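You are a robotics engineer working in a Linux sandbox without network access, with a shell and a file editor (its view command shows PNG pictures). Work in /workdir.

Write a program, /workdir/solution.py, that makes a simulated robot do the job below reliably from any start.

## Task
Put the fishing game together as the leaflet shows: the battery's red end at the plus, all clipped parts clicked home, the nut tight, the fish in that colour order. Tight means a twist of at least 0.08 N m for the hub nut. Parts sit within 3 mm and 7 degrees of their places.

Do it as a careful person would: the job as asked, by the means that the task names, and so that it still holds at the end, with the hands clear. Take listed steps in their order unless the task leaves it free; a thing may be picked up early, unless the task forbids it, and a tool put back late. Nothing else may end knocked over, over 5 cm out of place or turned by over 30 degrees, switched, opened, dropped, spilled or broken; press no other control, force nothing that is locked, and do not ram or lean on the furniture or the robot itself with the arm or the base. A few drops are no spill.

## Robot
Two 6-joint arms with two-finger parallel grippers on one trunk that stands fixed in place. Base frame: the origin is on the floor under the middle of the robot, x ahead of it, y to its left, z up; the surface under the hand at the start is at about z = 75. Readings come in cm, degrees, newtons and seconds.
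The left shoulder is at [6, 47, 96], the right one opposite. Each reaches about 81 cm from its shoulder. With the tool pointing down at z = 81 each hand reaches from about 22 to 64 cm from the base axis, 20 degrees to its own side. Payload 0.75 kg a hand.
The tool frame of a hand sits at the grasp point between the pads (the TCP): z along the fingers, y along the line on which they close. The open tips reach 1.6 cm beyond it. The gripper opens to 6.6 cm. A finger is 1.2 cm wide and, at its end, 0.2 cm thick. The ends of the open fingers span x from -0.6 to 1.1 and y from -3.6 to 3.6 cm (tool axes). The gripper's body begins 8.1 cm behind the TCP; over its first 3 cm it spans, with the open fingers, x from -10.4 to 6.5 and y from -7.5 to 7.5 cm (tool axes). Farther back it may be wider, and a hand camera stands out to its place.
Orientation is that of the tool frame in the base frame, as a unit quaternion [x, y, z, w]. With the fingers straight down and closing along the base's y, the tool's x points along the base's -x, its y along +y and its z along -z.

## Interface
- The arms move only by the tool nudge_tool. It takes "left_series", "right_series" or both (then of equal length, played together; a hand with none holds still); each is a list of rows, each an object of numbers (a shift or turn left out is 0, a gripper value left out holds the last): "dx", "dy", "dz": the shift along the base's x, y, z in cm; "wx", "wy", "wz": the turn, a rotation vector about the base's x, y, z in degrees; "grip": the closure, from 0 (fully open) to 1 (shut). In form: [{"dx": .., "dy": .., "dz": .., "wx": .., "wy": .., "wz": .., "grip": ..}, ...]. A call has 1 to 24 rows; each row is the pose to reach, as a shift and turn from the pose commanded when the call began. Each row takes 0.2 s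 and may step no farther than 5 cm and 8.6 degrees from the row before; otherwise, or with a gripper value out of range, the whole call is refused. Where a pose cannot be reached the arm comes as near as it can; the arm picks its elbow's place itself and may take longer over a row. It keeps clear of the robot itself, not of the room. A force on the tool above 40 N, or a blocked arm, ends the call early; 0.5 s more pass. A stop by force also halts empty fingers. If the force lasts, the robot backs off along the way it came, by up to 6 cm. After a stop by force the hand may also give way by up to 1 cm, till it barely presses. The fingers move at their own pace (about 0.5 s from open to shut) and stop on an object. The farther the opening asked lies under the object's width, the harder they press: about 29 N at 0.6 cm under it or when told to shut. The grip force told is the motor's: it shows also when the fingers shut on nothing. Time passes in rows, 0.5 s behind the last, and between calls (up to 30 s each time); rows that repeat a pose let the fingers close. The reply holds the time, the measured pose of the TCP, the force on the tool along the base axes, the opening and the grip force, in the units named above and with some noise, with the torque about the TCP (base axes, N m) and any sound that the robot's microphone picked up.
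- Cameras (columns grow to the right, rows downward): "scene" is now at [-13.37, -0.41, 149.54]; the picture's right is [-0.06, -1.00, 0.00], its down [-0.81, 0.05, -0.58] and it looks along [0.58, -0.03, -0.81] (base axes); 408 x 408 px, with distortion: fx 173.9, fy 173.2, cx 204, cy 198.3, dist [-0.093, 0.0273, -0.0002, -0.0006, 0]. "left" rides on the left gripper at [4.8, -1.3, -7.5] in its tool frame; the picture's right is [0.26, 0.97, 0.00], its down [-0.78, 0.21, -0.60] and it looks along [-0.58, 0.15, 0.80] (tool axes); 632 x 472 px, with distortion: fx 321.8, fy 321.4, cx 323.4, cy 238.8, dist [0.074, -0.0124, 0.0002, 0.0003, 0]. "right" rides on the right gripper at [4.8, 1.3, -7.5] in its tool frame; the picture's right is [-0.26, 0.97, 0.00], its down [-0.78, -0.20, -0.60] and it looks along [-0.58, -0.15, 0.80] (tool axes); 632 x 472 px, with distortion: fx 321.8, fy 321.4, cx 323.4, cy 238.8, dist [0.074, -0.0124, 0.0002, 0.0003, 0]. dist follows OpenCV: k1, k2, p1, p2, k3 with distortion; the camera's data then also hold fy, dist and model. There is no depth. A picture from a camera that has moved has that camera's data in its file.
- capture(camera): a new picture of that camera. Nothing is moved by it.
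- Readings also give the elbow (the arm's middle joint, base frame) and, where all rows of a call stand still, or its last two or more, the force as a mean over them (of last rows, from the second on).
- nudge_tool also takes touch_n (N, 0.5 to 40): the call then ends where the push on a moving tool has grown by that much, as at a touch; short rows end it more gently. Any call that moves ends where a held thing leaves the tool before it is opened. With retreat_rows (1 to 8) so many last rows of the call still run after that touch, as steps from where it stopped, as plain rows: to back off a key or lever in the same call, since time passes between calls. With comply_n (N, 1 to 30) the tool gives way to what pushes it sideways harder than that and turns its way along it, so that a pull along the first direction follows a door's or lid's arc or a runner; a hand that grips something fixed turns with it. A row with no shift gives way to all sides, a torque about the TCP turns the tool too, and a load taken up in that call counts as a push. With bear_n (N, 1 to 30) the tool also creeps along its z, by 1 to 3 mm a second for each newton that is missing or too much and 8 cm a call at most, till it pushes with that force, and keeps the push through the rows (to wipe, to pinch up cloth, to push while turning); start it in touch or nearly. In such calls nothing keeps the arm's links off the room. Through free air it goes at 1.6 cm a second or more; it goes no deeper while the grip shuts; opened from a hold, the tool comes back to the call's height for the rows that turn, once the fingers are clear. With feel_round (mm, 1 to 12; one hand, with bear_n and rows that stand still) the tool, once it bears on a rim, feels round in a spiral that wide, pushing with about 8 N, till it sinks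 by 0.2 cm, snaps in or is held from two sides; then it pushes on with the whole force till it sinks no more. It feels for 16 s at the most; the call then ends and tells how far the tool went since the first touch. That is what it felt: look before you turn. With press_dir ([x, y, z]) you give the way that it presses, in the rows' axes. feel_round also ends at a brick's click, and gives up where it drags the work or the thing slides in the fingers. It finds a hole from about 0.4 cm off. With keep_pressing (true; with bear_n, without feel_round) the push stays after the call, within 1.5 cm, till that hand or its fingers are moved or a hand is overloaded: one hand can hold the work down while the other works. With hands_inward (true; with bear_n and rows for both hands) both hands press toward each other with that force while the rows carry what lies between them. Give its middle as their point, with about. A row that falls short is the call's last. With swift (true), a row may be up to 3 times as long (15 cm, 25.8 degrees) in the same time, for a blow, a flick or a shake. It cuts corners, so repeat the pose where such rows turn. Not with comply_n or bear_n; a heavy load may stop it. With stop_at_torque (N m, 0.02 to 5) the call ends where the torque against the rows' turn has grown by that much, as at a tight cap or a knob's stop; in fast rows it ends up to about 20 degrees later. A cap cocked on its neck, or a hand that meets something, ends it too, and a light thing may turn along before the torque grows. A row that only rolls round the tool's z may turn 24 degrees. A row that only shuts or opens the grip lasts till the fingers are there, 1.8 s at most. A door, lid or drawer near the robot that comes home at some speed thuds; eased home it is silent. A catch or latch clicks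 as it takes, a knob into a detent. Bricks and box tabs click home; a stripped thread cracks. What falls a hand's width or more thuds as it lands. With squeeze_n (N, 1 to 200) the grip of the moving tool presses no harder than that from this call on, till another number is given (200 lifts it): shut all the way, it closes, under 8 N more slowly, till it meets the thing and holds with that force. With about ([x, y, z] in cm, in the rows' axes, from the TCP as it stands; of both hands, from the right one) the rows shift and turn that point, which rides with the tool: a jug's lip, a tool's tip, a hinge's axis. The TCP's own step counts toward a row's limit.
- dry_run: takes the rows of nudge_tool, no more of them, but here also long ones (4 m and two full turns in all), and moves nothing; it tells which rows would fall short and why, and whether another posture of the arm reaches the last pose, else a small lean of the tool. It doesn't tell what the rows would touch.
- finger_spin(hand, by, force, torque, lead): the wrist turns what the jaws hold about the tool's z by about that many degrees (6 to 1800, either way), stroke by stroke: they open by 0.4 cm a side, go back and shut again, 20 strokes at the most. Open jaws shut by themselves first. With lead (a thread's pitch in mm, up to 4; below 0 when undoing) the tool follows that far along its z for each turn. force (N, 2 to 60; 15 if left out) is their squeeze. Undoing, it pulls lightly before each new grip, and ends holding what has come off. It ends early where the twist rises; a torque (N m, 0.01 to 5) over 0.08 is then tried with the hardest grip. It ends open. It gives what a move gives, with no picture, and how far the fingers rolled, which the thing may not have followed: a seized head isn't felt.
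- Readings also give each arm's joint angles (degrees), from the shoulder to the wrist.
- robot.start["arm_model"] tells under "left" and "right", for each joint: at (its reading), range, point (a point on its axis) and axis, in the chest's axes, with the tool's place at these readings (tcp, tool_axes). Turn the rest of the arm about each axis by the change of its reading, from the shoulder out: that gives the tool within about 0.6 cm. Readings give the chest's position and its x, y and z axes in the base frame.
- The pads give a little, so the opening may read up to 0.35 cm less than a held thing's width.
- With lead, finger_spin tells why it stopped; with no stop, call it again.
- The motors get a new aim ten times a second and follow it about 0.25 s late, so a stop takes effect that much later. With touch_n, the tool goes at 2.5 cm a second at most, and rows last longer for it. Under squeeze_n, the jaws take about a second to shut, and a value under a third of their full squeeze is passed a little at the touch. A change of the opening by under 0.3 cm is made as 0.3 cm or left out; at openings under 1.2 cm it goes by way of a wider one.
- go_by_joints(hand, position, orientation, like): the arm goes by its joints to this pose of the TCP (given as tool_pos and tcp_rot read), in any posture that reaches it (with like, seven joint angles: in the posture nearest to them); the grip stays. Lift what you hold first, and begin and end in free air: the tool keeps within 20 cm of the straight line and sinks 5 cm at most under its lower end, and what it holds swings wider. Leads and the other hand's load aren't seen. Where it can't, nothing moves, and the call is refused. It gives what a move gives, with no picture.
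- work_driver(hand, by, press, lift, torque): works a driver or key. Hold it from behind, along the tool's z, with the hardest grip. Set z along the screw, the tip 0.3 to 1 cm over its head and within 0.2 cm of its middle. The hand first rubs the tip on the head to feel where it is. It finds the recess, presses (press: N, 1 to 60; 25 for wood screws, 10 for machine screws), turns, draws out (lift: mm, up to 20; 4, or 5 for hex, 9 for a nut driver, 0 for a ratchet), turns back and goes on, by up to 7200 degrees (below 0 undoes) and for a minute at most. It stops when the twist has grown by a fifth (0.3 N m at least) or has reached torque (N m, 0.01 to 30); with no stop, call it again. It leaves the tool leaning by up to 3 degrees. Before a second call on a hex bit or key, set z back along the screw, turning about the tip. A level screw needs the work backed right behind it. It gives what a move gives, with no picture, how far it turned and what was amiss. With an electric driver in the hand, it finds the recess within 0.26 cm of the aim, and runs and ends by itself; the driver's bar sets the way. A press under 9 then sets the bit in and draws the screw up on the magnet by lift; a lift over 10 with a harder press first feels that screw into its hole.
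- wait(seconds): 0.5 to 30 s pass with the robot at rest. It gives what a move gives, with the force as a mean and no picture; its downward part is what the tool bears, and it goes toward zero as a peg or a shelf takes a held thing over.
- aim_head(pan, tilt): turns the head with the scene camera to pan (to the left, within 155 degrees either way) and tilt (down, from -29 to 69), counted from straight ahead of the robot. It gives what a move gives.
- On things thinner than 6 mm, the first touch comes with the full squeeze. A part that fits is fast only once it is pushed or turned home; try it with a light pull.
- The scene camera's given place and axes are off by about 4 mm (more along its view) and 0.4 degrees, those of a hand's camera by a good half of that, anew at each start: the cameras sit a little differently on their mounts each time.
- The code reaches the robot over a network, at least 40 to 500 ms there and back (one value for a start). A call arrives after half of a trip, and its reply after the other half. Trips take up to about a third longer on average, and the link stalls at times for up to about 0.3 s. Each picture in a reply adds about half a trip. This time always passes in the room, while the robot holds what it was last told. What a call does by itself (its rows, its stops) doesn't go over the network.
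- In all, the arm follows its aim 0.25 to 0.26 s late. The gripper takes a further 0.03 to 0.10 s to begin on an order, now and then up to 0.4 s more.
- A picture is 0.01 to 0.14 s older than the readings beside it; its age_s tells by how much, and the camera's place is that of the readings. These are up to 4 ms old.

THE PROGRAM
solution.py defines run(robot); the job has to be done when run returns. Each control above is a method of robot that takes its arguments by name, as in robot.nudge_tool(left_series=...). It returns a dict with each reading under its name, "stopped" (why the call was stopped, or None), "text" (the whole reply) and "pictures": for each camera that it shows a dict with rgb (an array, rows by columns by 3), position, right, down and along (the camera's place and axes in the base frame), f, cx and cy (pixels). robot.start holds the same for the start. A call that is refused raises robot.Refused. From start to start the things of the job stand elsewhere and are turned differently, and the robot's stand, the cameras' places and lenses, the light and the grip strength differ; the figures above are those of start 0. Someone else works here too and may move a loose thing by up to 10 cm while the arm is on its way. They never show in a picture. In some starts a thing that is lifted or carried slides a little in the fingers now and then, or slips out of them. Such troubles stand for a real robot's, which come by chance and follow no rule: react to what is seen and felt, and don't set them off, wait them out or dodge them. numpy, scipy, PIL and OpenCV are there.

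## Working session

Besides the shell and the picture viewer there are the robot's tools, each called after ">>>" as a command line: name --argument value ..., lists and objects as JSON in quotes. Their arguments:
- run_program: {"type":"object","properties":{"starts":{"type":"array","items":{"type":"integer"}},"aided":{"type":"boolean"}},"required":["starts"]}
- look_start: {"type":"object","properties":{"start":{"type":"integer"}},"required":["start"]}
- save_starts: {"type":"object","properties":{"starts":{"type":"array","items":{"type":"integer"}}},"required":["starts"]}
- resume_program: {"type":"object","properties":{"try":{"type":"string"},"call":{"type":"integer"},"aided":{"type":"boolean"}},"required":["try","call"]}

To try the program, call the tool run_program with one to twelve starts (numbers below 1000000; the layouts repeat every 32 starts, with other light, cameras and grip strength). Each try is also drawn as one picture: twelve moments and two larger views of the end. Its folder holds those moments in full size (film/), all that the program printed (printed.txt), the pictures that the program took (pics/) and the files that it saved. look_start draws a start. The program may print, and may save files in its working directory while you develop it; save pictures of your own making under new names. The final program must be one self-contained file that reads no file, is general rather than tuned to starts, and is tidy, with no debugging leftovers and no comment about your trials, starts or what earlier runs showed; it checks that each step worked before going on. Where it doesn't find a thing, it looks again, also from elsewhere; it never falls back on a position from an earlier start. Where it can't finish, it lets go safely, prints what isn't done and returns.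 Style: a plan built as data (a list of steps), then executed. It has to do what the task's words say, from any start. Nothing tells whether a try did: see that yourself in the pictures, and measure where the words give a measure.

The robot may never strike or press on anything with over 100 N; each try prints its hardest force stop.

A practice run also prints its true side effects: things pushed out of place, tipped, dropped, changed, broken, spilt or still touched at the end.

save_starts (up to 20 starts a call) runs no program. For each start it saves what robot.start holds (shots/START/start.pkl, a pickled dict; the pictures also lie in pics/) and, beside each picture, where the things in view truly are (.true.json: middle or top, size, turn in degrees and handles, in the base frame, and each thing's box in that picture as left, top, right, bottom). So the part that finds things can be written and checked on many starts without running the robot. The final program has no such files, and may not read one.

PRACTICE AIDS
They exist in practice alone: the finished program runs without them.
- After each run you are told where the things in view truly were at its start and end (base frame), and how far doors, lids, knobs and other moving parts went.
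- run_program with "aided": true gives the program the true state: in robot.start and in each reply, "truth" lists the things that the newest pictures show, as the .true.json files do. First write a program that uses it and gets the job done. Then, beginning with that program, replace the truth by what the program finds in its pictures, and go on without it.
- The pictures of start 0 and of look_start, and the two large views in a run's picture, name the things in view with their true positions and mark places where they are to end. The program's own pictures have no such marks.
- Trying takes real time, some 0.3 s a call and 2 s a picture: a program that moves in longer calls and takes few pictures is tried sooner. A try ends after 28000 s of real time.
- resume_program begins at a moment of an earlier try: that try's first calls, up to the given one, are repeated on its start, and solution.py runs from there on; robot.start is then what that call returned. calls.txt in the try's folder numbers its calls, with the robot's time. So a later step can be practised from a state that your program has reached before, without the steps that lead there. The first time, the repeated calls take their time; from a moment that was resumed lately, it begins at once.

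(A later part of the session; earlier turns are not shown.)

```bash
cd /workdir && cat src/d_arm.py
```

```text
# ---------------------------------------------------------------- room to move in

class Terrain:
    """The height of everything on the table, widened by several margins."""
    CELL, CORNER, SIZE = .1, np.array([-28., -62.]), (700, 1240)
    MARGINS = .1, .4, 1.3

    def __init__(self, bodies, ground=None):
        self.heights = np.zeros(self.SIZE, np.float32) if ground is None else ground.heights.copy()
        for shape, where in bodies:
            for solid in shape.solids:
                self.add(solid, where)
        self.widened = {}

    def add(self, solid, where):
        corners = (carry(where, solid.corners)[:, :2] - self.CORNER) / self.CELL
        low = np.clip(np.floor(corners.min(0)), 0, self.SIZE).astype(int)
        high = np.clip(np.ceil(corners.max(0)) + 1, 0, self.SIZE).astype(int)
        xs, ys = (np.arange(low[k], high[k]) * self.CELL + self.CORNER[k] - where[k, 3] for k in (0, 1))
        top, bottom = np.full((len(xs), len(ys)), 99.), np.full((len(xs), len(ys)), -99.)
        for (a, b, c), d in zip(solid.planes[:, :3] @ where[:3, :3].T, solid.planes[:, 3]):
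            level = (.03 - d - a * xs[:, None] - b * ys) / (c if abs(c) > 1e-4 else 1e-4)
            top, bottom = (np.minimum(top, level), bottom) if c > -1e-4 else (top, np.maximum(bottom, level))
        patch = self.heights[low[0]:high[0], low[1]:high[1]]
        np.maximum(patch, np.where(top >= bottom, top + where[2, 3] - .03, 0), out=patch)

    def height(self, points, level=None):
        if level is not None and level not in self.widened:
            across = 2 * round(self.MARGINS[level] / self.CELL) + 1
            self.widened[level] = cv2.dilate(self.heights, cv2.getStructuringElement(cv2.MORPH_ELLIPSE, (across,) * 2))
        cells = np.clip((points[..., :2] - self.CORNER) / self.CELL + .5, 0, np.subtract(self.SIZE, 1)).astype(int)
        return (self.heights if level is None else self.widened[level])[cells[..., 0], cells[..., 1]]

    def headroom(self, poses, points, level):
        points = carry(poses, points)
        return (points[..., 2] - self.height(points, level)).min(-1)

    def hand_room(self, poses, opening, extra=0):
        """How far the hand is above what lies under it; extra widens the margins."""
        parts = zip(hand_points(round(opening, 1)), (0, .3, 1))
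        return np.min([self.headroom(poses, points, min(level + extra, 2)) - spare
                       for level, (points, spare) in enumerate(parts)], 0)


# ---------------------------------------------------------------- the arms

UPPER_ARM, FOREARM, HAND = np.array([5.955, 0, 30]), 30., 20.
LONGEST = norm(UPPER_ARM) + FOREARM
JOINT_RANGE = np.array([(-170, 170), (-95, 67), (26, 170), (-160, 160), (12, 119), (-169, 169)]) * DEG
CAMERA_MOUNTS = {1: twisted(np.array([4.77, -1.27, -7.5, -.544, -.419, 1.264])),
                 -1: twisted(np.array([4.77, 1.27, -7.52, -.449, -.583, 1.76]))}
# How far the joints' zeros, the shoulder and the camera's mount may be off at first.
ERROR_SPREAD = np.r_[np.array([1, 1, 1, 3, 3, 3]) * DEG, 2, 2, 1, np.array([.6, .6, 3]) * DEG,
                     .2, .2, .5, np.array([.2, .2, .2]) * DEG]
STIFFNESS = np.array([1.3, 4, 4, 1.3, 1.3, 1.3]) * 100 / DEG


def about(axis, angles):
    out = np.zeros(np.shape(angles) + (3, 3))
    a, b = (axis + 1) % 3, (axis + 2) % 3
    out[..., axis, axis] = 1
    out[..., a, a] = out[..., b, b] = np.cos(angles)
    out[..., b, a] = np.sin(angles)
    out[..., a, b] = -out[..., b, a]
    return out


def forward(q):
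    """The tool's pose, seen from the shoulder."""
    q = np.moveaxis(q, -1, 0)
    upper = about(2, q[0]) @ about(1, q[1])
    fore = upper @ about(1, q[2] - np.pi / 2)
    hand = fore @ about(0, q[3]) @ about(1, q[4]) @ about(0, q[5])
    return pose(upper @ UPPER_ARM + fore[..., 0] * FOREARM + hand[..., 0] * HAND, hand @ about(1, np.pi / 2))


def backward(tool):
    """Joint angles for tool poses seen from the shoulder; the elbow is straight where they are out of reach."""
    wrist = tool[..., :3, 3] - HAND * tool[..., :3, 2]
    a, b, c = norm(UPPER_ARM), FOREARM, np.minimum(norm(wrist), LONGEST - 1e-6)
    rise = np.arctan2(wrist[..., 2], norm(wrist[..., :2])) + np.arccos(np.clip((a * a + c * c - b * b) / (2 * a * c), -1, 1))
    crook = np.arctan2(UPPER_ARM[0], UPPER_ARM[2])
    q0, q1 = np.arctan2(wrist[..., 1], wrist[..., 0]), np.pi / 2 - rise - crook
    q2 = np.pi - np.arccos(np.clip((a * a + b * b - c * c) / (2 * a * b), -1, 1)) + crook
    w = about(1, np.pi / 2 - q1 - q2) @ about(2, -q0) @ tool[..., :3, :3] @ about(1, -np.pi / 2)
    return np.stack([q0, q1, q2, np.arctan2(w[..., 1, 0], -w[..., 2, 0]), np.arccos(np.clip(w[..., 0, 0], -1, 1)),
                     np.arctan2(w[..., 0, 1], w[..., 0, 2])], -1)


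def slopes_of(q):
    """The tool's shift and turn for each joint's turn, a row for each joint."""
    return gap(forward(q + 1e-5 * np.eye(6)), forward(q)) / 1e-5


def in_range(q):
    return ((q > JOINT_RANGE[:, 0]) & (q < JOINT_RANGE[:, 1])).all(-1)


def lag(q, direction):
    """How far the soft joints stay behind their command: by weight, and by friction against their direction."""
    slope = q[..., 1] + q[..., 2] - np.pi / 2
    elbow = (UPPER_ARM[0] * np.cos(q[..., 1]) + UPPER_ARM[2] * np.sin(q[..., 1])) / 30
    fore = np.cos(slope)
    hand = (fore * np.cos(q[..., 4]) - np.sin(slope) * np.cos(q[..., 3]) * np.sin(q[..., 4])) / 3
    shoulder, nothing = 3 * elbow + 2 * fore + hand, np.zeros_like(fore)
    roll = -fore * np.sin(q[..., 3]) * np.sin(q[..., 4]) / 3
    bend = (fore * np.cos(q[..., 3]) * np.cos(q[..., 4]) - np.sin(slope) * np.sin(q[..., 4])) / 3
    weight = np.stack([nothing, .47 + .232 * shoulder, .28 * (2 * fore + hand), 2 * roll, 1.35 * bend, nothing], -1)
    friction = np.array([.28, .06, .36, .09, .05, .33]) + shoulder[..., None] * np.array([0, .155, 0, 0, 0, 0])
    return (friction * direction - weight) * DEG


def tool_rotation(yaw, lean=0., sway=0.):
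    """Fingers down with the camera toward the robot, then leaning away from the camera, sideways, and turned."""
    return about(2, yaw) @ about(1, -lean) @ about(0, sway) @ np.diag([-1., 1, -1])


class Arm:
    """One arm: where its hand truly is in the work frame, and how to get it somewhere."""

    def __init__(self, robot, name, stand):
        self.robot, self.name = robot, name
        self.side = 1 if name == 'left' else -1
        self.shoulder = np.array([6, 47 * self.side, 96.])
        self.stand = stand @ pose(self.shoulder)
        self.set_errors(np.zeros(18))
        self.sightings, self.biases, self.tint = [], [np.zeros(3)], np.zeros(3, np.float32)
        self.read(robot.start)
        self.direction = np.zeros(6)
        self.rebase()

    def set_errors(self, errors):
        self.errors = errors
        self.frame = self.stand @ twisted(errors[6:12])
        self.mount = CAMERA_MOUNTS[self.side] @ twisted(errors[12:])

    def read(self, reply):
        """Join the rounded readings of the joints and of the tool's pose."""
        self.reply, self.opening = reply, reply[self.name + '_width']
        self.told = pose(reply[self.name + '_tool_pos'] - self.shoulder,
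                         Rotation.from_quat(reply[self.name + '_tcp_rot']).as_matrix())
        joints = np.delete(reply[self.name + '_joint angles'], 2) * DEG * [-self.side, 1, 1, -self.side, 1, -self.side]
        weights = np.repeat([.07, .7], 3)
        slopes = slopes_of(joints) * weights
        joints += np.linalg.solve(slopes @ slopes.T + np.eye(6), slopes @ (gap(self.told, forward(joints)) * weights))
        self.angles = backward(shifted(forward(joints), -np.median(self.biases[-15:], 0)))

    def tool_at(self, angles):
        return self.frame @ forward(angles + self.errors[:6])

    def angles_for(self, tool):
        return backward(inverse(self.frame) @ tool) - self.errors[:6]

    @property
    def tool(self):
        return self.tool_at(self.angles)

    def call(self, control, **arguments):
        try:
            self.read(getattr(self.robot, control)(**arguments))
        except self.robot.Refused as refusal:
            raise Trouble(f'{control} was refused: {refusal}') from None
        return self.reply

    def follow(self, path, opening=None, free=True, extra=0, **options):
        """Send the joints along a path of rows, each commanded ahead by their lag. free: it ends without touch."""
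        directions, last = [], self.angles
        for angles in path:
            moving = abs(angles - last) > .03 * DEG
            self.direction = np.where(moving, np.sign(angles - last), self.direction)
            last = np.where(moving, angles, last)
            directions.append(self.direction)
        arrived = self.send(path + lag(path, np.array(directions)) + extra, opening, **options)
        if arrived and free:
            self.rebase(self.doubt)
        return arrived

    def press(self, goal, force, point=PAD):
        """Go to a tool pose and push straight down there, with so many newtons at a point of the tool."""
        path = self.line(goal, .25)
        slopes = slopes_of(path[-1])
        sinking = -(slopes[:, :3] + np.cross(slopes[:, 3:], forward(path[-1])[:3, :3] @ point)) @ self.frame[2, :3]
        forces = np.r_[np.zeros(len(path)), np.linspace(0, force, int(force / 5) + 2)[1:], force]
        path = path[np.minimum(np.arange(len(forces)), len(path) - 1)]
        return self.follow(path, free=False, extra=np.outer(forces, sinking / STIFFNESS))

    def relax(self, opening=None):
        """Command the pose that the hand has, so that it pushes nowhere."""
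        self.direction = np.zeros(6)
        self.send(np.linspace(self.aim, self.angles + lag(self.angles, 0), 3)[1:], opening)

    def anchor(self):
        """Relax by an absolute command, after which the command is known exactly."""
        self.direction = np.zeros(6)
        self.rebase()
        tool, self.doubt = forward(self.aim), .35
        self.call('go_by_joints', hand=self.name, like=self.reply[self.name + '_joint angles'],
                  position=(tool[:3, 3] + self.shoulder + np.median(self.biases[-15:], 0)).tolist(),
                  orientation=Rotation.from_matrix(tool[:3, :3]).as_quat().tolist())

    def send(self, aims, opening=None, **options):
        """Command these joint angles row by row; False if the arm was stopped."""
        for first in range(0, len(aims), 24):
            origin, rows = forward(self.aim), []
            for aim in forward(aims[first:first + 24]):
                step = np.r_[aim[:3, 3] - origin[:3, 3], turn_vector(aim[:3, :3] @ origin[:3, :3].T) / DEG]
                rows.append(dict(zip(('dx', 'dy', 'dz', 'wx', 'wy', 'wz'), step.tolist())))
                if opening is not None:
                    rows[-1]['grip'] = float(np.clip(1 - opening / WIDEST, 0, 1))
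            self.call('nudge_tool', **{self.name + '_series': rows}, **options)
            self.aim = aims[first + len(rows) - 1]
            if self.reply['stopped']:
                self.halt = self.reply['stopped']
                self.anchor()
                return False
        return True

    def nudge(self, shifts, opening=None, **options):
        """Shift the command as it stands, row by row."""
        aims = [shifted(forward(self.aim), shift @ self.frame[:3, :3]) for shift in shifts]
        return self.send(backward(np.array(aims)), opening, **options)

    def shift(self, by, step=.5, **options):
        count = int(norm(by) / step) + 1
        return self.nudge(np.outer(np.arange(1, count + 1) / count, by), **options)

    def miss(self, goal, point):
        """From a point that rides with the tool to where it would be with the tool at the goal."""
        return (carry(goal, point[None]) - carry(self.tool, point[None]))[0]

    def line(self, goal, step):
        """Rows straight to a tool pose."""
        start = self.tool
        shift, twist = goal[:3, 3] - start[:3, 3], turn_vector(goal[:3, :3] @ start[:3, :3].T)
        count = int(max(norm(shift) / step, norm(twist) / (5 * DEG)) + .99) or 1
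        return self.angles_for(np.array([shifted(spun(start, twist * k / count), shift * k / count)
                                         for k in range(1, count + 1)]))

    def glide(self, goal, step=1., opening=None, **options):
        return self.follow(self.line(goal, step), opening, **options)

    def settle(self, goal, point, within):
        """Come down to a tool pose, again and again till the point that rides with the tool is near enough."""
        for attempt in range(5):
            above = self.line(shifted(goal, .8 * Z), .6) if attempt else np.zeros((0, 6))
            self.follow(np.r_[above, self.angles_for(shifted(goal, np.outer([.5, .25, 0], Z)))] if attempt else self.line(goal, .5))
            miss = self.miss(goal, point)
            print('   settle', miss.round(2), file=LOG)
            if norm(miss * [1, 1, .5]) < within:
                break

    def grip(self, opening, **options):
        self.nudge([0 * Z], opening, **options)

    def rebase(self, share=1):
        """The joints tell where the command stands: believe them by this share, and less so the next time."""
        told = self.angles + lag(self.angles, self.direction)
        self.aim = told if share == 1 else self.aim + share * (told - self.aim)
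        self.doubt = max(share / (1 + share), .35)

    def paced(self, corners, stride=3.5):
        """Rows along a line through these joint angles, easing in and out."""
        corners = np.array(corners)
        shares = np.linspace(0, len(corners) - 1, 20 * len(corners))

        def along(at):
            return np.stack([np.interp(at, np.arange(len(corners)), column) for column in corners.T], -1)

        tools = forward(along(shares))
        turns = Rotation.from_matrix(tools[1:, :3, :3] @ tools[:-1, :3, :3].transpose(0, 2, 1)).magnitude()
        effort = np.maximum(norm(np.diff(tools[:, :3, 3], axis=0)) / stride, turns / (6.3 * DEG))
        effort = np.r_[0, np.cumsum(effort + 1e-9)]
        count = int(effort[-1] + 2.5)
        speeds = np.minimum(np.minimum(np.arange(1, count + 1) / 1.5, np.arange(count, 0, -1) / 2.5), 1)
        return along(np.interp(np.cumsum(speeds) / speeds.sum() * effort[-1], effort, shares))

    def raised(self, angles, height):
        """The same hand higher up, drawn in as far as the reach demands."""
        tool = shifted(forward(angles), Z * height)
        wrist = tool[:3, 3] - HAND * tool[:3, 2]
        excess = norm(wrist[:2]) - np.sqrt(max((LONGEST - 1) ** 2 - wrist[2] ** 2, 1))
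        return backward(shifted(tool, -max(excess, 0) * unit(wrist * [1, 1, 0]))) if height else angles

    def travel(self, goal, terrain, load=None, opening=None):
        """Go to these joint angles over everything in the way; load: points of a held thing in the tool frame."""
        def clear(angles):
            tools = self.tool_at(angles)
            room = np.minimum(*(terrain.hand_room(tools, width, 2) for width in (self.opening, opening or self.opening)))
            return (room if load is None else np.minimum(room, terrain.headroom(tools, load, 2))).min() > 1.2

        lifts = [next((h for h in range(12) if clear(self.raised(end, h))), 12) for end in (self.angles, goal)]
        for extra in (0, 1.5, 3, 5, 8, 12, 18):
            tops = [self.raised(end, lift + extra) for end, lift in zip((self.angles, goal), lifts)]
            if clear(np.linspace(*tops, 40)):
                break
        path = self.paced([self.angles, *tops, goal])
        if not self.follow(path, opening):
            raise Trouble(f'the {self.name} arm was stopped on its way: {self.halt}')

    def picture(self):
        shot = self.robot.capture(camera=self.name)['pictures'][self.name]
        told = shifted(camera_pose(shot), -self.shoulder) @ inverse(CAMERA_MOUNTS[self.side])
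        if angle_between(told[:3, 2], self.told[:3, 2]) < .15 * DEG:
            self.biases.append(self.told[:3, 3] - told[:3, 3])
        view = View(shot, None, self.tint)
        view.arm, view.angles = self, backward(told)
        self.place(view)
        view.where, placed = self.mount, view.where
        for side, span in itertools.product((1, -1), zip(FINGER[:-1, 0], FINGER[1:, 0])):
            corners = [(x, side * y, z) for z in span for x, y in itertools.product(*finger_section(z, self.opening))]
            outline = cv2.convexHull(view.project(np.array(corners)).clip(-4000, 4000).astype(np.int32))
            cv2.fillConvexPoly(view.open, outline, 0)
        view.open, view.where = cv2.erode(view.open, np.ones((7, 7), np.uint8)), placed
        return view

    def place(self, view):
        view.where = self.tool_at(view.angles) @ self.mount

    def sight(self, view, fit):
        """Take in where a picture showed the base, and work out the arm's errors anew."""
        information = fit.firmness @ np.linalg.inv(np.eye(6) + leeway(.02, .03) @ fit.firmness)
        values, vectors = np.linalg.eigh(information)
        self.sightings.append((view.angles, view.where, fit.where, (vectors * np.sqrt(values.clip(0))).T))
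        angles, assumed, seen, roots = map(np.array, zip(*self.sightings))

        def misfits(errors):
            self.set_errors(errors)
            expected = assumed @ inverse(self.tool_at(angles) @ self.mount)
            return np.r_[(roots @ gap(expected, seen)[..., None]).ravel(), errors / ERROR_SPREAD]

        for loss in ('linear', 'cauchy')[len(angles) > 6:][:1]:
            result = least_squares(misfits, self.errors, x_scale=ERROR_SPREAD, loss=loss, f_scale=3, max_nfev=8)
        self.set_errors(result.x)
        self.place(view)
        return result

    def viewpoint(self, target, yaw, lean, distance, terrain, sway=0):
        """Joint angles for looking at the target, as nearly as can be from the side asked for."""
        offsets = np.array(list(itertools.product(range(-90, 91, 15), range(-30, 51, 8), (1, .85, 1.15, 1.35, 1.6))))
        tools = pose(rotation=tool_rotation(yaw + offsets[:, 0] * DEG, lean + offsets[:, 1] * DEG, sway))
        cameras = tools @ self.mount
        sight = unit(cameras[:, :3, :3] @ [0, -.3, 1])
        tools = shifted(tools, target - cameras[:, :3, 3] - distance * offsets[:, 2:] * sight)
        angles = self.angles_for(tools)
        cost = (offsets[:, 0] / 30) ** 2 + (offsets[:, 1] / 15) ** 2 + (np.log(offsets[:, 2]) / .2) ** 2
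        for k in np.argsort(cost):
            if in_range(angles[k]) and terrain.hand_room(tools[k], WIDEST, 2) > 1.5:
                return angles[k]
        return None

    def bearing(self, point):
        """The direction in which the arm reaches toward a point."""
        offset = point - self.frame[:3, 3]
        return np.arctan2(offset[1], offset[0])
```

```bash
cd /workdir && cat src/e_parts.py src/g_job.py
```

```text
# ---------------------------------------------------------------- the parts, and how they can be held

Grips = namedtuple('Grips', 'tools widths costs')


def grips(*families):
    """Tool poses in a part's frame. A family: points between the pads (best first), closing line, width, leans."""
    found = []
    for points, closing, width, leans in families:
        for (rank, point), lean, sign in itertools.product(enumerate(points), leans, (1, -1)):
            approach = turn(closing * lean * DEG) @ -Z
            rotation = np.c_[np.cross(sign * closing, approach), sign * closing, approach]
            found.append((pose(point - rotation @ PAD, rotation), width, .4 * rank))
    return Grips(*map(np.array, zip(*found)))


class Kind:
    """A sort of part. rests: the tilts (about its y) at which it can be set down; round: alike all round its z."""

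    def __init__(self, name, shape, grips, rests, round=True):
        self.name, self.shape, self.grips, self.round = name, shape, grips, round
        self.turns = pose(rotation=about(2, np.arange(24 if round else 1) * 15 * DEG))
        self.rests = [self.resting(about(1, tilt * DEG)) for tilt in rests]
        self.points = shape.points[::len(shape.points) // 150 + 1]

    def resting(self, rotation):
        return pose(-Z * (self.shape.corners @ rotation[2]).min(), rotation)

    def levelled(self, where):
        """The same pose of a round part, with its y axis level."""
        axis = where[:3, 2]
        if not self.round or abs(axis[2]) > .995:
            return where
        level = unit(np.cross(Z, axis))
        return pose(where[:3, 3], np.c_[np.cross(level, axis), level, axis])


ANY_LEAN, HALF_LEANS, SIDE_LEANS = range(-180, 180, 10), range(0, 181, 10), range(40, 141, 10)
KINDS = {kind.name: kind for kind in [
    Kind('battery', BATTERY, grips(([0 * Z], Y, 1.4, SIDE_LEANS)), [90]),
    Kind('motor', MOTOR, grips(([(0, .5, -.3), (0, .9, -.1)], X, 2.2, ANY_LEAN),
                               ([(0, 0, -.55), (0, 0, -.3)], Y, 4, ANY_LEAN)), [0, 90, -90], round=False),
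    Kind('cog', COG, grips(([-.2 * Z, -.05 * Z, .1 * Z, -.4 * Z], Y, 2.4, HALF_LEANS)), [0, 90]),
    Kind('housing', HOUSING, grips(([.1 * Z, .5 * Z], X, 5.9, range(-50, 51, 10))), [0], round=False),
    Kind('turntable', TURNTABLE, grips(*[([.8 * Z], heading(a * DEG), 3.2, range(0, 51, 10)) for a in range(0, 360, 15)]),
         [0], round=False),
    Kind('nut', NUT, grips(([.2 * Z, .4 * Z], Y, 2.6, HALF_LEANS)), [0, 90]),
    *[Kind(f'{name} fish', fish_shape(paint), grips(([.6 * Z, 1.1 * Z], Y, 2.6, HALF_LEANS)), [0, 90])
      for name, paint in (('red', RED), ('yellow', YELLOW), ('white', WHITE))],
    Kind('rod', ROD, grips(([-5.35 * Z], Y, 1.2, SIDE_LEANS)), [90]),
]}


class Part:
    def __init__(self, kind, where):
        self.kind, self.where, self.placed = kind, where, False

    @property
    def body(self):
        return self.kind.shape, self.where


# ---------------------------------------------------------------- choosing arm, grip and way

Leg = namedtuple('Leg', 'arm tool width stop')
REGRIP_COST, TIP_ROOM = 4, .12


def opened(width, play):
    return min(width + 2 * play, WIDEST)


def way_out(tool):
    """Upward, as nearly as the pads allow."""
    return unit(Z - tool[:3, 1] * tool[2, 1])


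def strain(arm, tools):
    """How awkward these tool poses are for the arm; infinite where it can't take them and rise from them."""
    low, high = arm.angles_for(tools), arm.angles_for(shifted(tools, 4 * Z))
    slack = np.minimum(low - JOINT_RANGE[:, 0], JOINT_RANGE[:, 1] - low)
    cost = (np.clip(1 - slack / (np.array([20, 10, 14, 70, 20, 40]) * DEG), 0, None) ** 2).sum(-1) * 2
    return np.where(in_range(low) & in_range(high), cost, np.inf)


def holds(arms, kind, grips, where, terrain, play):
    """For each arm and grip: the cost of holding a part at this pose, and the tool pose that costs least."""
    tools = kind.levelled(where) @ kind.turns[:, None] @ grips.tools
    tilt, sway = angle_between(tools[..., :3, 2], -Z), abs(tools[..., 2, 1])
    costs = np.full((len(arms), *tilt.shape), np.inf)
    chosen = (tilt < 75 * DEG) & (sway < .7)
    for cost, arm in zip(costs, arms):
        cost[chosen] = strain(arm, tools[chosen])
    costs += (tilt / (30 * DEG)) ** 2 + (sway / .4) ** 2 + grips.costs
    for width in np.unique(grips.widths):
        chosen = np.isfinite(costs).any(0) & (grips.widths == width)
        room = terrain.hand_room(tools[chosen], opened(width, play))
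        wider = terrain.hand_room(tools[chosen], opened(width, play), 1)
        costs[:, chosen] += np.where(room < TIP_ROOM, np.inf, (wider < TIP_ROOM) * 1.5)
    best = costs.argmin(1)
    return costs.min(1).ravel(), tools[best, np.arange(best.shape[1])].reshape(-1, 4, 4)


def free_spots(kind, terrain, count=10):
    """Level places on the board and the base with room for a part, spread far apart."""
    spots = np.stack(np.meshgrid(np.arange(-13, 12.), np.arange(-33, 34.), [0]), -1).reshape(-1, 3)
    spots[:, 2] = terrain.height(spots)
    around = ring_points([(0, r) for r in np.arange(.3, kind.shape.radius + .6, .4)], sides=36)
    level = (abs(terrain.height(spots[:, None] + around) - spots[:, 2:]) < .08).all(1)
    spots = spots[level & (abs(spots[:, 2:] - [BOARD_TOP, BASE_TOP]).min(1) < .08)]
    chosen = list(spots[np.argsort(norm(spots - [-5.5, -3, BASE_TOP]))[:1]])
    while chosen and len(chosen) < count:
        apart = norm(spots[:, None] - chosen).min(1)
        if apart.max() < 3:
            break
        chosen.append(spots[np.argmax(np.minimum(apart, 7) - .01 * norm(spots - chosen[0]))])
    return chosen


def stopovers(kind, terrain):
    for spot, rest in itertools.product(free_spots(kind, terrain), kind.rests):
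        for yaw in range(0, 360, 360 if kind.round and rest[2, 2] > .99 else 30):
            yield pose(spot, about(2, yaw * DEG)) @ rest


def choose_leg(arms, part, goal, terrain):
    """How to take the part next, and where to set it down if it can't go to its goal in one grip."""
    kind = part.kind
    taking, tools = holds(arms, kind, kind.grips, part.where, terrain, .4)
    direct = onward = 1.5 * holds(arms, kind, kind.grips, goal, terrain, .25)[0]
    if (taking + direct).min() > taking.min() + direct.min() + REGRIP_COST or np.isinf(taking + direct).all():
        stops = list(stopovers(kind, terrain))
        halting = np.array([holds(arms, kind, kind.grips, stop, terrain, .4)[0] for stop in stops] + [direct + np.inf])
        for _ in range(3):
            by_stop = halting + (halting + onward).min(1)[:, None] + REGRIP_COST
            onward = np.minimum(direct, by_stop.min(0))
    best = (taking + onward).argmin()
    if np.isinf(taking[best] + onward[best]):
        raise Trouble(f'no grip gets the {kind.name} to its place')
    arm, grip = divmod(best, len(kind.grips.widths))
    stop = stops[by_stop[:, best].argmin()] if onward[best] < direct[best] else None
    print('leg', kind.name, arms[arm].name, 'cost', round(taking[best], 1), round(onward[best], 1), 'tilt', round(angle_between(tools[best][:3, 2], -Z) / DEG), None if stop is None else (stop[:3, 3].round(1), stop[:3, 2].round(1)), file=LOG)
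    return Leg(arms[arm], tools[best], kind.grips.widths[grip], stop)


# ---------------------------------------------------------------- taking and carrying

class Job(Bench):
    def terrain(self, without=None):
        return Terrain([part.body for part in self.parts if part is not without], self.ground)

    def around(self, part):
        """What may hide the part or lie behind it."""
        return self.fixed + [other.body for other in self.parts
                             if other is not part and norm(other.where[:3, 3] - part.where[:3, 3]) < 14]

    def refit(self, part, views, shift=.4, reaches=(14, 7, 4, 3)):
        """Fit a part at rest anew: it may have slid or turned, but hardly risen or tilted."""
        spread = leeway([shift, shift, .04], [1, 1, .1 if part.kind.round and abs(part.where[2, 2]) > .99 else 6])
        fit = fit_pose(part.kind.shape, part.where, views, spread, reaches, self.around(part))
        print('  refit', part.kind.name, round(fit.score, 2), (fit.where - part.where)[:3, 3].round(2), fit.where[:3, 3].round(2), file=LOG)
        SHOTS.append(('refit', views[-1], [(part.kind.shape, fit.where)]))
        return fit

    def take(self, part, leg):
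        """Grip the part and lift it. Returns its pose in the tool frame."""
        arm, out = leg.arm, way_out(leg.tool)
        self.park(self.other(arm), self.terrain())
        terrain = self.terrain(part)
        play = next((p for p in (1, .7) if terrain.hand_room(leg.tool, opened(leg.width, p), 1) > TIP_ROOM), .4)
        arm.travel(arm.angles_for(shifted(leg.tool, 4 * out)), self.terrain(), opening=opened(leg.width, play))
        where = self.refit(part, [arm.picture()]).where
        tool, part.where = where @ inverse(part.where) @ leg.tool, where
        arm.settle(shifted(tool, 2 * out), PAD, .2)
        arm.glide(tool, .5, free=False)
        print('  at part', arm.miss(tool, PAD).round(2), file=LOG)
        arm.grip(0)
        print('  width', arm.opening, file=LOG)
        held = inverse(arm.tool) @ part.where
        held[1, 3] -= (held @ inverse(part.where) @ tool @ np.r_[PAD, 1])[1]
        arm.glide(shifted(arm.tool, 2.5 * out))
        return held

    def in_hand(self, arm, part, held, view):
        """The part's pose in the tool frame, as the picture shows it."""
        tool = arm.tool_at(view.angles)
        axes = np.kron(np.eye(2), tool[:3, :3])
        spread = axes @ leeway([.15, .04, .06], [2, 5, 2]) @ axes.T
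        part.where = tool @ held
        fit = fit_pose(part.kind.shape, part.where, [view], spread, (16, 8, 4, 3), self.around(part))
        print('  in hand', round(fit.score, 2), twist_of(inverse(tool) @ fit.where @ inverse(held)).round(2), file=LOG)
        SHOTS.append(('in hand', view, [(part.kind.shape, fit.where)]))
        part.where = fit.where
        return inverse(tool) @ fit.where

    def tool_for(self, arm, part, held, width, goal, terrain):
        cost, tool = holds([arm], part.kind, Grips(inverse(held)[None], np.array([width]), 0), goal, terrain, .25)
        print('  tool for', cost.round(1), file=LOG)
        return tool[0]

    def bring(self, part, leg, held, goal, height):
        """Carry the part to this height over its goal. Returns the tool pose that puts it there."""
        arm, terrain = leg.arm, self.terrain(part)
        tool = self.tool_for(arm, part, held, leg.width, goal, terrain)
        arm.travel(arm.angles_for(shifted(tool, (height + 1.5) * Z)), terrain, carry(held, part.kind.points))
        held = self.in_hand(arm, part, held, arm.picture())
        where = tool @ held
        twist = swing(where[:3, 2], goal[:3, 2]) if part.kind.round else turn_vector(goal[:3, :3] @ where[:3, :3].T)
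        tool = pose(goal[:3, 3], turn(twist) @ where[:3, :3]) @ inverse(held)
        arm.settle(shifted(tool, height * Z), held[:3, 3], .1)
        return tool, held

    def let_go(self, arm, width):
        arm.relax()
        arm.grip(opened(width, .3))
        arm.glide(shifted(arm.tool, 4 * way_out(arm.tool)))
```

```bash
cd /workdir && cat ex.py tools.py solution.py build.py lay.py t15.py rec.py
```

```text
"""experiment helpers (development only)"""
import os,sys,pickle,time
os.environ['OPENBLAS_NUM_THREADS']='1'
import lib,rec,tools
from lib import *
from tools import overlay,grid,origin
LOG=None
def log(*a): print(*a,file=lib.LOG)
def begin(robot,s,state=None):
    lib.LOG=open('log.txt','w',buffering=1); robot=rec.Recorder(robot)
    if state is None: b,T,_=tools.survey(s)
    else: b,T=pickle.load(open(f'/workdir/runs/{state}','rb')); b.fixed=[(BOARD,np.eye(4)),(BASE,np.eye(4)),(FITTINGS,np.eye(4))]
    b.__class__=Job; b.robot=robot; b.s=s; b.T=T; b.shots=lib.SHOTS=[]
    for a in b.arms:
        a.robot=robot; a.read(robot.start)
        if not hasattr(a,'doubt'): a.doubt=1
    if state is None:
        for a in b.arms: a.anchor()
        b.parts=[Part(KINDS[n],w) for n,w in pickle.load(open(f'/workdir/v/P{s}.pkl','rb'))]
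    else:
        for p in b.parts: p.kind=KINDS[p.kind]
    stand=b.arms[0].stand@pose(-b.arms[0].shoulder)
    b.ground=Terrain(b.fixed+[(CLUTTER,np.eye(4)),(PLATFORM,stand)])
    return b
def save(b,name):
    import copy
    c=copy.copy(b); c.robot=c.ground=c.fixed=c.shots=None; c.views=[]; c.arms=[copy.copy(a) for a in b.arms]
    for a in c.arms: a.robot=a.reply=None
    c.parts=[copy.copy(p) for p in b.parts]
    for p in c.parts: p.kind=p.kind.name
    pickle.dump((c,b.T),open(name,'wb')); log('saved',name,'at call',b.robot.n)
def dump(b):
    V=[]
    for name,v,bodies in b.shots:
        import copy; v=copy.copy(v); v.arm=v.arm.name; V.append((name,v,[w for _,w in bodies]))
    pickle.dump(V,open('shots.pkl','wb'))
    if b.shots: grid([overlay(v,bodies,bodies[0][1][:3,3],max(3,bodies[0][0].radius*1.3),300) for _,v,bodies in b.shots],'shots.png',5,labels=[n for n,_,_ in b.shots])
def tp(b,name,k=0): return [t for t in b.T if t['name']==name][k]['p']
def grip_pose(point,closing,approach):
    R=np.c_[np.cross(closing,approach),closing,approach]; return pose(point-R@PAD,R)
def err(arm,goal):
    T=arm.tool; return np.r_[carry(T,PAD[None])[0]-carry(goal,PAD[None])[0],turn_vector(T[:3,:3]@goal[:3,:3].T)/DEG].round(2)
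def say(arm,tag,goal=None):
    r=arm.reply; txt=[l for l in r['text'].splitlines() if not l.startswith(('left_','right_','chest','head','time')) and 'joints allow' not in l]
    log(tag,'' if goal is None else err(arm,goal),'F',r[arm.name+'_force'],'w',r[arm.name+'_width'],'g',r[arm.name+'_grasp_force'],r['stopped'] or '',' | '.join(txt)[:400])
def truth(b,name):
    r=b.robot.last; return [(np.round(np.array(t['centre'])-origin(b.s),2),t.get('yaw'),t.get('tilt')) for t in r.get('truth',[]) or [] if t['name']==name]
def snap(b,arm,name,shape,where,lee=leeway(.3,5),others=None,reaches=(12,6,3),tname=None):
    v=arm.picture(); f=fit_pose(shape,where,[v],lee,reaches,b.fixed if others is None else others)
    log(' snap',name,'score',round(f.score,2),'d',(f.where[:3,3]-where[:3,3]).round(2),(turn_vector(f.where[:3,:3]@where[:3,:3].T)/DEG).round(1),'at',f.where[:3,3].round(2),truth(b,tname) if tname else '')
    b.shots.append((name,v,[(shape,f.where)])); return v,f
def settle(arm,goal,tol=.05,n=4):
    for k in range(n):
        arm.rebase(); e=err(arm,goal); log('  settle',e)
        if norm(e[:2])<tol and abs(e[2])<.15: break
        up=shifted(goal,Z*.5); arm.follow(arm.angles_for(np.array([up,up,shifted(goal,Z*.25),goal])))
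def tall(b): return Terrain([(Shape([box((-18,28),(-55,50),(0,5),WOOD)],20),np.eye(4))],b.ground)

def named(b,name): return [p for p in b.parts if p.kind.name==name and not p.placed][0]
def tname(p): return {v:k for k,v in tools.TRUE.items()}[p.kind.name]
def near_truth(b,p):
    T=truth(b,tname(p)); return min(T,key=lambda t:norm(t[0]-p.where[:3,3])) if T else None
def state(b,arm,tag,held):
    w=arm.tool@held; r=arm.reply; txt=[l for l in r['text'].splitlines() if not l.startswith(('left_','right_','chest','head','time')) and 'joints allow' not in l]
    log(tag,'part',w[:3,3].round(2),'F',r[arm.name+'_force'],'w',r[arm.name+'_width'],'t',r['time'],r['stopped'] or '',' | '.join(txt)[:500])
def fetch(b,p,goal,height):
    while True:
        leg=choose_leg(b.arms,p,goal,b.terrain(p)); held=b.take(p,leg)
        if leg.stop is None: break
        tool,held=b.bring(p,leg,held,leg.stop,.8); leg.arm.glide(tool,.3,free=False); state(b,leg.arm,'down',held); b.let_go(leg.arm,leg.width); p.where=tool@held
        p.where=b.refit(p,[leg.arm.picture()]).where; log('truth',near_truth(b,p))
    tool,held=b.bring(p,leg,held,goal,height); return leg,tool,held
def bear(b,arm,held,n,rows=6,**k):
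    arm.nudge([0*Z]*rows,bear_n=n,press_dir=[0,0,-1],**k); state(b,arm,f'bear {n} {k}',held)
def finish(b,leg,p,held):
    p.where=leg.arm.tool@held; b.let_go(leg.arm,leg.width); p.where=b.refit(p,[leg.arm.picture()]).where; log('truth',near_truth(b,p)); p.placed=True
GOALS=dict(tools.goals())

def probe(b,arm,tool,held,entry,off,depth=.4):
    pt=held[:3,3]; off=np.array([*off,0]); arm.settle(shifted(tool,(entry+.25)*Z+off),pt,.07); m0=-arm.miss(tool,pt)
    arm.glide(shifted(tool,(entry-depth)*Z+off),.25,free=False); m=-arm.miss(tool,pt); log('PROBE off',off[:2],'hover',m0.round(2),'then',m.round(2),'short',round(m[2]-entry+depth,2),arm.reply[arm.name+'_force'])
    return m[2]-entry+depth<.18
import os
os.environ.setdefault('OPENBLAS_NUM_THREADS','1')
import pickle,sys,time
import lib
from lib import *
from mont import grid,plot
np.set_printoptions(precision=3,suppress=True,linewidth=170)
def overlay(view,bodies,centre=None,half=None,out=400,others=(),most=2000,gamma=.65,rot=True):
    if centre is None: A=np.array([[1.,0,0],[0,1,0]]); size=view.size
    else:
        u=view.project(np.array(centre,float)); d=norm(np.array(centre)-view.where[:3,3]); s=out/(2*half*view.focal[0]/d); A=np.array([[s,0,out/2-s*u[0]],[0,s,out/2-s*u[1]]]); size=(out,out)
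    im=cv2.warpAffine(view.image,A,size,flags=cv2.INTER_CUBIC); im=(im/255.)**gamma; im=np.ascontiguousarray((im/max(np.percentile(im,99.5),.3)).clip(0,1)*255).astype(np.uint8)
    for shape,where in bodies:
        o=view.outline(shape,where,others,most)
        for p in o.pixels@A[:,:2].T+A[:,2]: cv2.circle(im,(int(round(p[0])),int(round(p[1]))),0 if centre is None else 1,(255,0,255),-1)
    return im
def oldviews(idx=None):
    import kin
    V=pickle.load(open('/workdir/v/VB.pkl','rb')); MK=cv2.imread('/workdir/v/mask.png',0); MK={'left':MK[:,:632],'right':MK[:,632:]}; out=[]
    for h,p,C in (V if idx is None else [V[i] for i in idx]):
        v=View(p,C); v.open&=(cv2.remap(MK[h],straightening(*v.focal,*v.centre,tuple(p['dist']),v.size),None,0)>0).astype(np.uint8); v.hand=h; out.append(v)
    return out
def fit_shape(builder,p0,items,sig=.1,iters=4,reach=3,free=None,pose_sig=(.3,5)):
    """items: list of [pose, views]; refines the parameters and the poses together"""
    from scipy.spatial import cKDTree
    p0=np.array(p0,float); p=p0.copy(); n=len(p); free=range(n) if free is None else free
    for it in range(iters):
        H=np.eye(n)/sig**2; g=(p0-p)/sig**2; res=[]
        for item in items:
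            S=builder(p,*item[2:]); alt={k:builder(p+.02*np.eye(n)[k],*item[2:]) for k in free}
            item[0]=fit_pose(S,item[0],item[1],leeway(*pose_sig),(reach+2,reach,reach),most=600).where; J=[];r=[];w=[]
            for v in item[1]:
                o=v.outline(S,item[0],(),900)
                if len(o.points)<5: continue
                off,ev=v.search(o,reach); pull=ev*np.exp(-.5*(off/(reach/2))**2); k=pull.argmax(1); i=np.arange(len(k)); Jp=np.zeros((len(k),n))
                key=lambda q:np.c_[q.points*10,np.abs(q.across)*3]
                for j,A in alt.items():
                    a=v.outline(A,item[0],(),5000); d,m=cKDTree(key(a)).query(key(o)); dd=((a.pixels[m]-o.pixels)*a.across[m]).sum(1)*np.sign((a.across[m]*o.across).sum(1))/.02
                    Jp[:,j]=np.where((d<2)&(abs(dd)<1.6*v.focal[0]/norm(o.points-v.where[:3,3])),dd,0)
                J.append(np.c_[Jp,v.slopes(o,item[0][:3,3])]); r.append(off[i,k]); w.append(pull[i,k]*o.weights)
            J,r,w=map(np.concatenate,(J,r,w)); A=(J.T*w)@J; b=(J.T*w)@r; A[n:,n:]+=np.linalg.inv(leeway(*pose_sig)); K=A[:n,n:]@np.linalg.inv(A[n:,n:])
            H+=A[:n,:n]-K@A[n:,:n]; g+=b[:n]-K@b[n:]; res.append(np.sqrt((w*r*r).sum()/w.sum()))
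        p+=np.linalg.solve(H,g)
    print('p',p,'\n sd',np.sqrt(np.diag(np.linalg.inv(H))),'rms',np.round(res,2)); return p
OFFS={0:(0,0),11:(0,0),12:(0,0),1:(0,15),13:(0,15),2:(10,0),3:(15,-5),4:(10,5),7:(10,5),5:(5,10),6:(0,5),8:(10,10),17:(10,10),9:(5,5),14:(5,5),16:(5,5),19:(5,5),21:(5,5),10:(-5,0),15:(0,-5),18:(-5,10),20:(0,10)}
def origin(s): return np.array([41.3+OFFS[s%32][0],-5+OFFS[s%32][1],75])
def survey(s):
    b,T,scene=pickle.load(open(f'/workdir/v/S{s}.pkl','rb'))
    for v in b.views: v.image=cv2.imdecode(v.image,1); v.open=cv2.imdecode(v.open,0)
    b.fixed=[(BOARD,np.eye(4)),(BASE,np.eye(4)),(FITTINGS,np.eye(4))]
    for t in T: t['p']=np.array(t['centre'])-origin(s)
    if not hasattr(b.arms[0],'tint'):
        for a in b.arms: a.tint=np.zeros(3,np.float32)
        for v in b.views: v.tint=v.arm.tint
        for a in b.arms: b.find_tint(a)
    return b,T,scene
SURVEYS=[1,2,4,5,7,8,10,13,15,16,18,20]
def ortho(views,x,y,z,hx,hy,res=.04,ruler=1):
    """median top view; image up = +x, left = +y"""
    xs=np.arange(x+hx,x-hx,-res); ys=np.arange(y+hy,y-hy,-res); out=[]
    for i in range(0,len(xs),40):
        P=np.stack(np.meshgrid(xs[i:i+40],ys,[z],indexing='ij'),-1)[:,:,0]; S=[np.full(P.shape,999,np.int16)]
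        for v in views:
            u=v.project(P); m=v.shows(u)&(((P-v.where[:3,3])@v.where[:3,2])>3)
            if not m.any(): continue
            c=v.colours(u).astype(np.int16); c[~m]=999; S.append(c)
        S=np.sort(np.array(S),0); n=(S<999).sum(0); out.append(np.take_along_axis(S,(n//2)[None],0)[0])
    im=np.ascontiguousarray(np.concatenate(out).clip(0,255).astype(np.uint8))
    for a in np.arange(np.ceil((x-hx)/ruler)*ruler,x+hx,ruler):
        r=int(round((x+hx-a)/res)); cv2.line(im,(0,r),(6,r),(255,0,255)); cv2.putText(im,f'{a:g}',(8,r+3),0,.3,(255,0,255))
        for b_ in np.arange(np.ceil((y-hy)/ruler)*ruler,y+hy,ruler): cv2.circle(im,(int(round((y+hy-b_)/res)),r),0,(255,0,255))
    for a in np.arange(np.ceil((y-hy)/ruler)*ruler,y+hy,ruler):
        c=int(round((y+hy-a)/res)); cv2.line(im,(c,0),(c,6),(255,0,255)); cv2.putText(im,f'{a:g}',(c-8,16),0,.3,(255,0,255))
    return im
TRUE={'pond turntable':'turntable','game battery':'battery','geared motor':'motor','drive cog':'cog','motor housing':'housing','hub nut':'nut','fishing rod':'rod','red fish':'red fish','yellow fish':'yellow fish','white fish':'white fish'}
def true_parts(b,T,search=True):
    """parts from the truth; tilted ones get their orientation by trying many against the views"""
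    out=[]
    for t in T:
        if t['name'] not in TRUE: continue
        k=KINDS[TRUE[t['name']]]; V=sorted([v for v in b.views if v.shows(v.project(t['p'][None]))[0]],key=lambda v:norm(v.where[:3,3]-t['p']))[:5]
        Rs=[turn(Z*(t['yaw']+90)*DEG)]
        if k.name=='battery': Rs=[turn(Y*np.pi/2)]
        elif k.name=='rod': Rs=[turn(-X*np.pi/2)]
        elif t['tilt']:
            Rs=[turn(Z*a*DEG)@turn(Y*s*t['tilt']*DEG) for a in range(0,360,20) for s in ((1,) if k.round else (1,-1))]
        F=[fit_pose(k.shape,pose(t['p'],R),V,leeway(.1,10 if t['tilt'] else 2),(5,3),b.fixed if len(Rs)==1 else (),120) for R in Rs]
        f=max(F,key=lambda f:f.score); p=Part(k,f.where); p.score=f.score; p.t=t; p.V=V; out.append(p)
    return out
def goals():
    G={'battery':pose((0,-11,2.95),turn(Y*np.pi/2)),'motor':pose((0,-6.8,3.37)),'cog':pose((0,-5.36,4.45)),'housing':pose((0,-8.85,4.4)),'turntable':pose((0,3.8,4.9)),'nut':pose((0,3.8,7))}
    L=list(G.items())+[(('red','yellow','white')[k%3]+' fish',pose(SPINDLE+POND_HOLES[k]+Z*5.6)) for k in range(9)]+[('rod',pose((x,-1.1,4.6),turn(-X*np.pi/2))) for x in (9.2,-9.2)]
    return L
import sys; sys.path.insert(0,'/workdir')
from ex import *
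def run(robot):
    b=begin(robot,10); R,L=b.arms
    try:
        p=named(b,'motor'); leg,tool,held=fetch(b,p,GOALS['motor'],.7); arm=leg.arm
        for off in ((.2,0),(0,.2),(-.1,-.1),(0,0)):
            probe(b,arm,tool,held,.35,off,.35)
            if off!=(0,0): arm.glide(shifted(tool,1.2*Z))
        arm.press(tool,25,held[:3,3]); state(b,arm,'press',held); arm.relax(); state(b,arm,'relax',held); finish(b,leg,p,held)
        p=named(b,'cog'); leg,tool,held=fetch(b,p,GOALS['cog'],1.3); arm=leg.arm
        for off in ((.1,0),(0,.1),(-.1,0),(0,-.1),(.2,0),(0,.2),(-.2,0),(0,-.2),(0,0),(0,0)):
            ok=probe(b,arm,tool,held,.87,off); arm.picture(); log('     truth',truth(b,'drive cog'))
            if off==(0,0) and ok: break
            arm.glide(shifted(tool,1.8*Z))
        arm.press(tool,25,held[:3,3]); state(b,arm,'press',held); arm.relax(); state(b,arm,'relax',held); finish(b,leg,p,held)
        p=named(b,'turntable'); leg,tool,held=fetch(b,p,GOALS['turntable'],4.5); arm=leg.arm
        for off in ((.15,0),(0,.25),(0,0)):
            ok=probe(b,arm,tool,held,4.1,off)
            if off!=(0,0): arm.glide(shifted(tool,5*Z))
        for h in (3.2,2.7,2.2,1.5,1,.5,0):
            arm.glide(shifted(tool,h*Z),.25,free=False); state(b,arm,f'h {h}',held)
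        arm.press(tool,5,held[:3,3]); state(b,arm,'press',held); finish(b,leg,p,held)
        p=named(b,'nut'); leg,tool,held=fetch(b,p,GOALS['nut'],1.8); arm=leg.arm
        for off in ((.1,0),(0,.1),(-.2,0),(0,-.2),(0,0),(0,0)):
            ok=probe(b,arm,tool,held,1.3,off); arm.picture(); log('     truth',truth(b,'hub nut'))
            if off==(0,0) and ok: break
            arm.glide(shifted(tool,2.2*Z))
        arm.press(shifted(tool,.7*Z),3,held[:3,3]); state(b,arm,'press',held); arm.picture(); log('     truth',truth(b,'hub nut'))
        for k in range(1,5):
            goal=spun(shifted(tool,.45*Z),-Z*k*30*DEG,SPINDLE); arm.glide(goal,free=False); state(b,arm,f'turn {k}',held); v=arm.picture(); log('     truth',truth(b,'hub nut'),arm.reply[arm.name+'_torque'])
        finish(b,leg,p,held)
    finally: dump(b)
import glob,sys
out=sys.argv[1] if len(sys.argv)>1 else 'lib.py'
open('/workdir/'+out,'w').write(''.join(open(f).read() for f in sorted(glob.glob('/workdir/src/*.py'))).rstrip()+'\n')
import json,pickle,sys,numpy as np
for s in map(int,sys.argv[1:]):
    T=json.load(open(f'shots/{s}/pics/000_scene.true.json'))['things']
    tt=[t for t in T if t['name']=='pond turntable']
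    ho=[t for t in T if t['name']=='motor housing']
    o=np.array(tt[0]['centre'])-[45.3,20.5,77.8] if tt else np.array(ho[0]['centre'])-[37.5,-34,77.4]
    out=[]
    for t in T:
        c=np.array(t['centre'])-o
        if t['yaw']==-90 and t['tilt']==0 and 'motor' not in t['name'][-5:] and t['name'] not in('hub nut','drive cog'): continue
        out.append(f"{t['name'].split()[0][0]+t['name'].split()[1][:3]}({c[0]:.0f},{c[1]:.0f},{c[2]:.1f} y{t['yaw']:.0f} t{t['tilt']})")
    print(s,o.round(1),len(T),' '.join(out))
from tools import *
import rec
L=rec.load(sys.argv[1]); a=int(sys.argv[2]); ims=[]; lab=[]
for i,(n,k,r) in enumerate(L):
    if i<a: continue
    kk={x:(y if not x.endswith('series') else (len(y),{p:round(q,2) for p,q in y[-1].items()})) for x,y in k.items()}
    print(i,n,kk,r.get('time'),r.get('left_tool_pos'),r.get('left_force'),r.get('left_width'),[l for l in r['text'].splitlines() if 'heard' in l])
    if r.get('truth') and n=='capture': print('     ',[(t['name'],np.round(np.array(t['centre'])-origin(10),1).tolist(),t.get('tilt')) for t in r['truth'] if t['name'] in('game base','hub nut','pond turntable')])
    if n=='capture': ims.append(list(rec.unpack(r)['pictures'].values())[0]['rgb']); lab.append(str(i))
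grid(ims[-4:],'v/a.png',2,labels=lab[-4:])
"""development only: record and replay the robot's replies"""
import pickle,cv2,numpy as np,time,copy
def pack(r):
    r=dict(r)
    if r.get('pictures'): r['pictures']={c:{**p,'rgb':cv2.imencode('.png',np.ascontiguousarray(p['rgb']),[cv2.IMWRITE_PNG_COMPRESSION,1])[1]} for c,p in r['pictures'].items()}
    return r
def unpack(r):
    r=dict(r)
    if r.get('pictures'): r['pictures']={c:{**p,'rgb':cv2.imdecode(p['rgb'],1)} for c,p in r['pictures'].items()}
    return r
class Recorder:
    def __init__(s,robot,name='rec.pkl'):
        s._r=robot; s.start=robot.start; s.Refused=robot.Refused; s._f=open(name,'wb'); s.n=0; s.last=robot.start; s.truth={}; s.time=0; s._put('start',{},robot.start)
    def _put(s,n,k,r):
        pickle.dump((n,k,pack(r)),s._f); s._f.flush(); s.time=r.get('time',s.time)
    def __getattr__(s,n):
        def f(**k):
            r=getattr(s._r,n)(**k); s.n+=1; s._put(n,k,r); s.last=r; return r
        return f
def load(run,name='rec.pkl'):
    f=open(f'/workdir/runs/{run}/{name}','rb'); out=[]
    try:
        while True: out.append(pickle.load(f))
    except (EOFError,pickle.UnpicklingError): return out
class End(BaseException): pass
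class Replay:
    class Refused(Exception): pass
    def __init__(s,run): s.L=load(run); s.start=unpack(s.L[0][2]); s.n=0; s.time=0
    def __getattr__(s,n):
        def f(**k):
            s.n+=1
            while s.n<len(s.L) and s.L[s.n][0]!=n and n=='capture': s.n+=1
            if s.n>=len(s.L): raise End
            if s.L[s.n][0]!=n: s.n-=1; return s.last
            r=unpack(s.L[s.n][2]); s.time=r.get('time',s.time)
            if n!='capture': s.last=r
            return r
        return f
```

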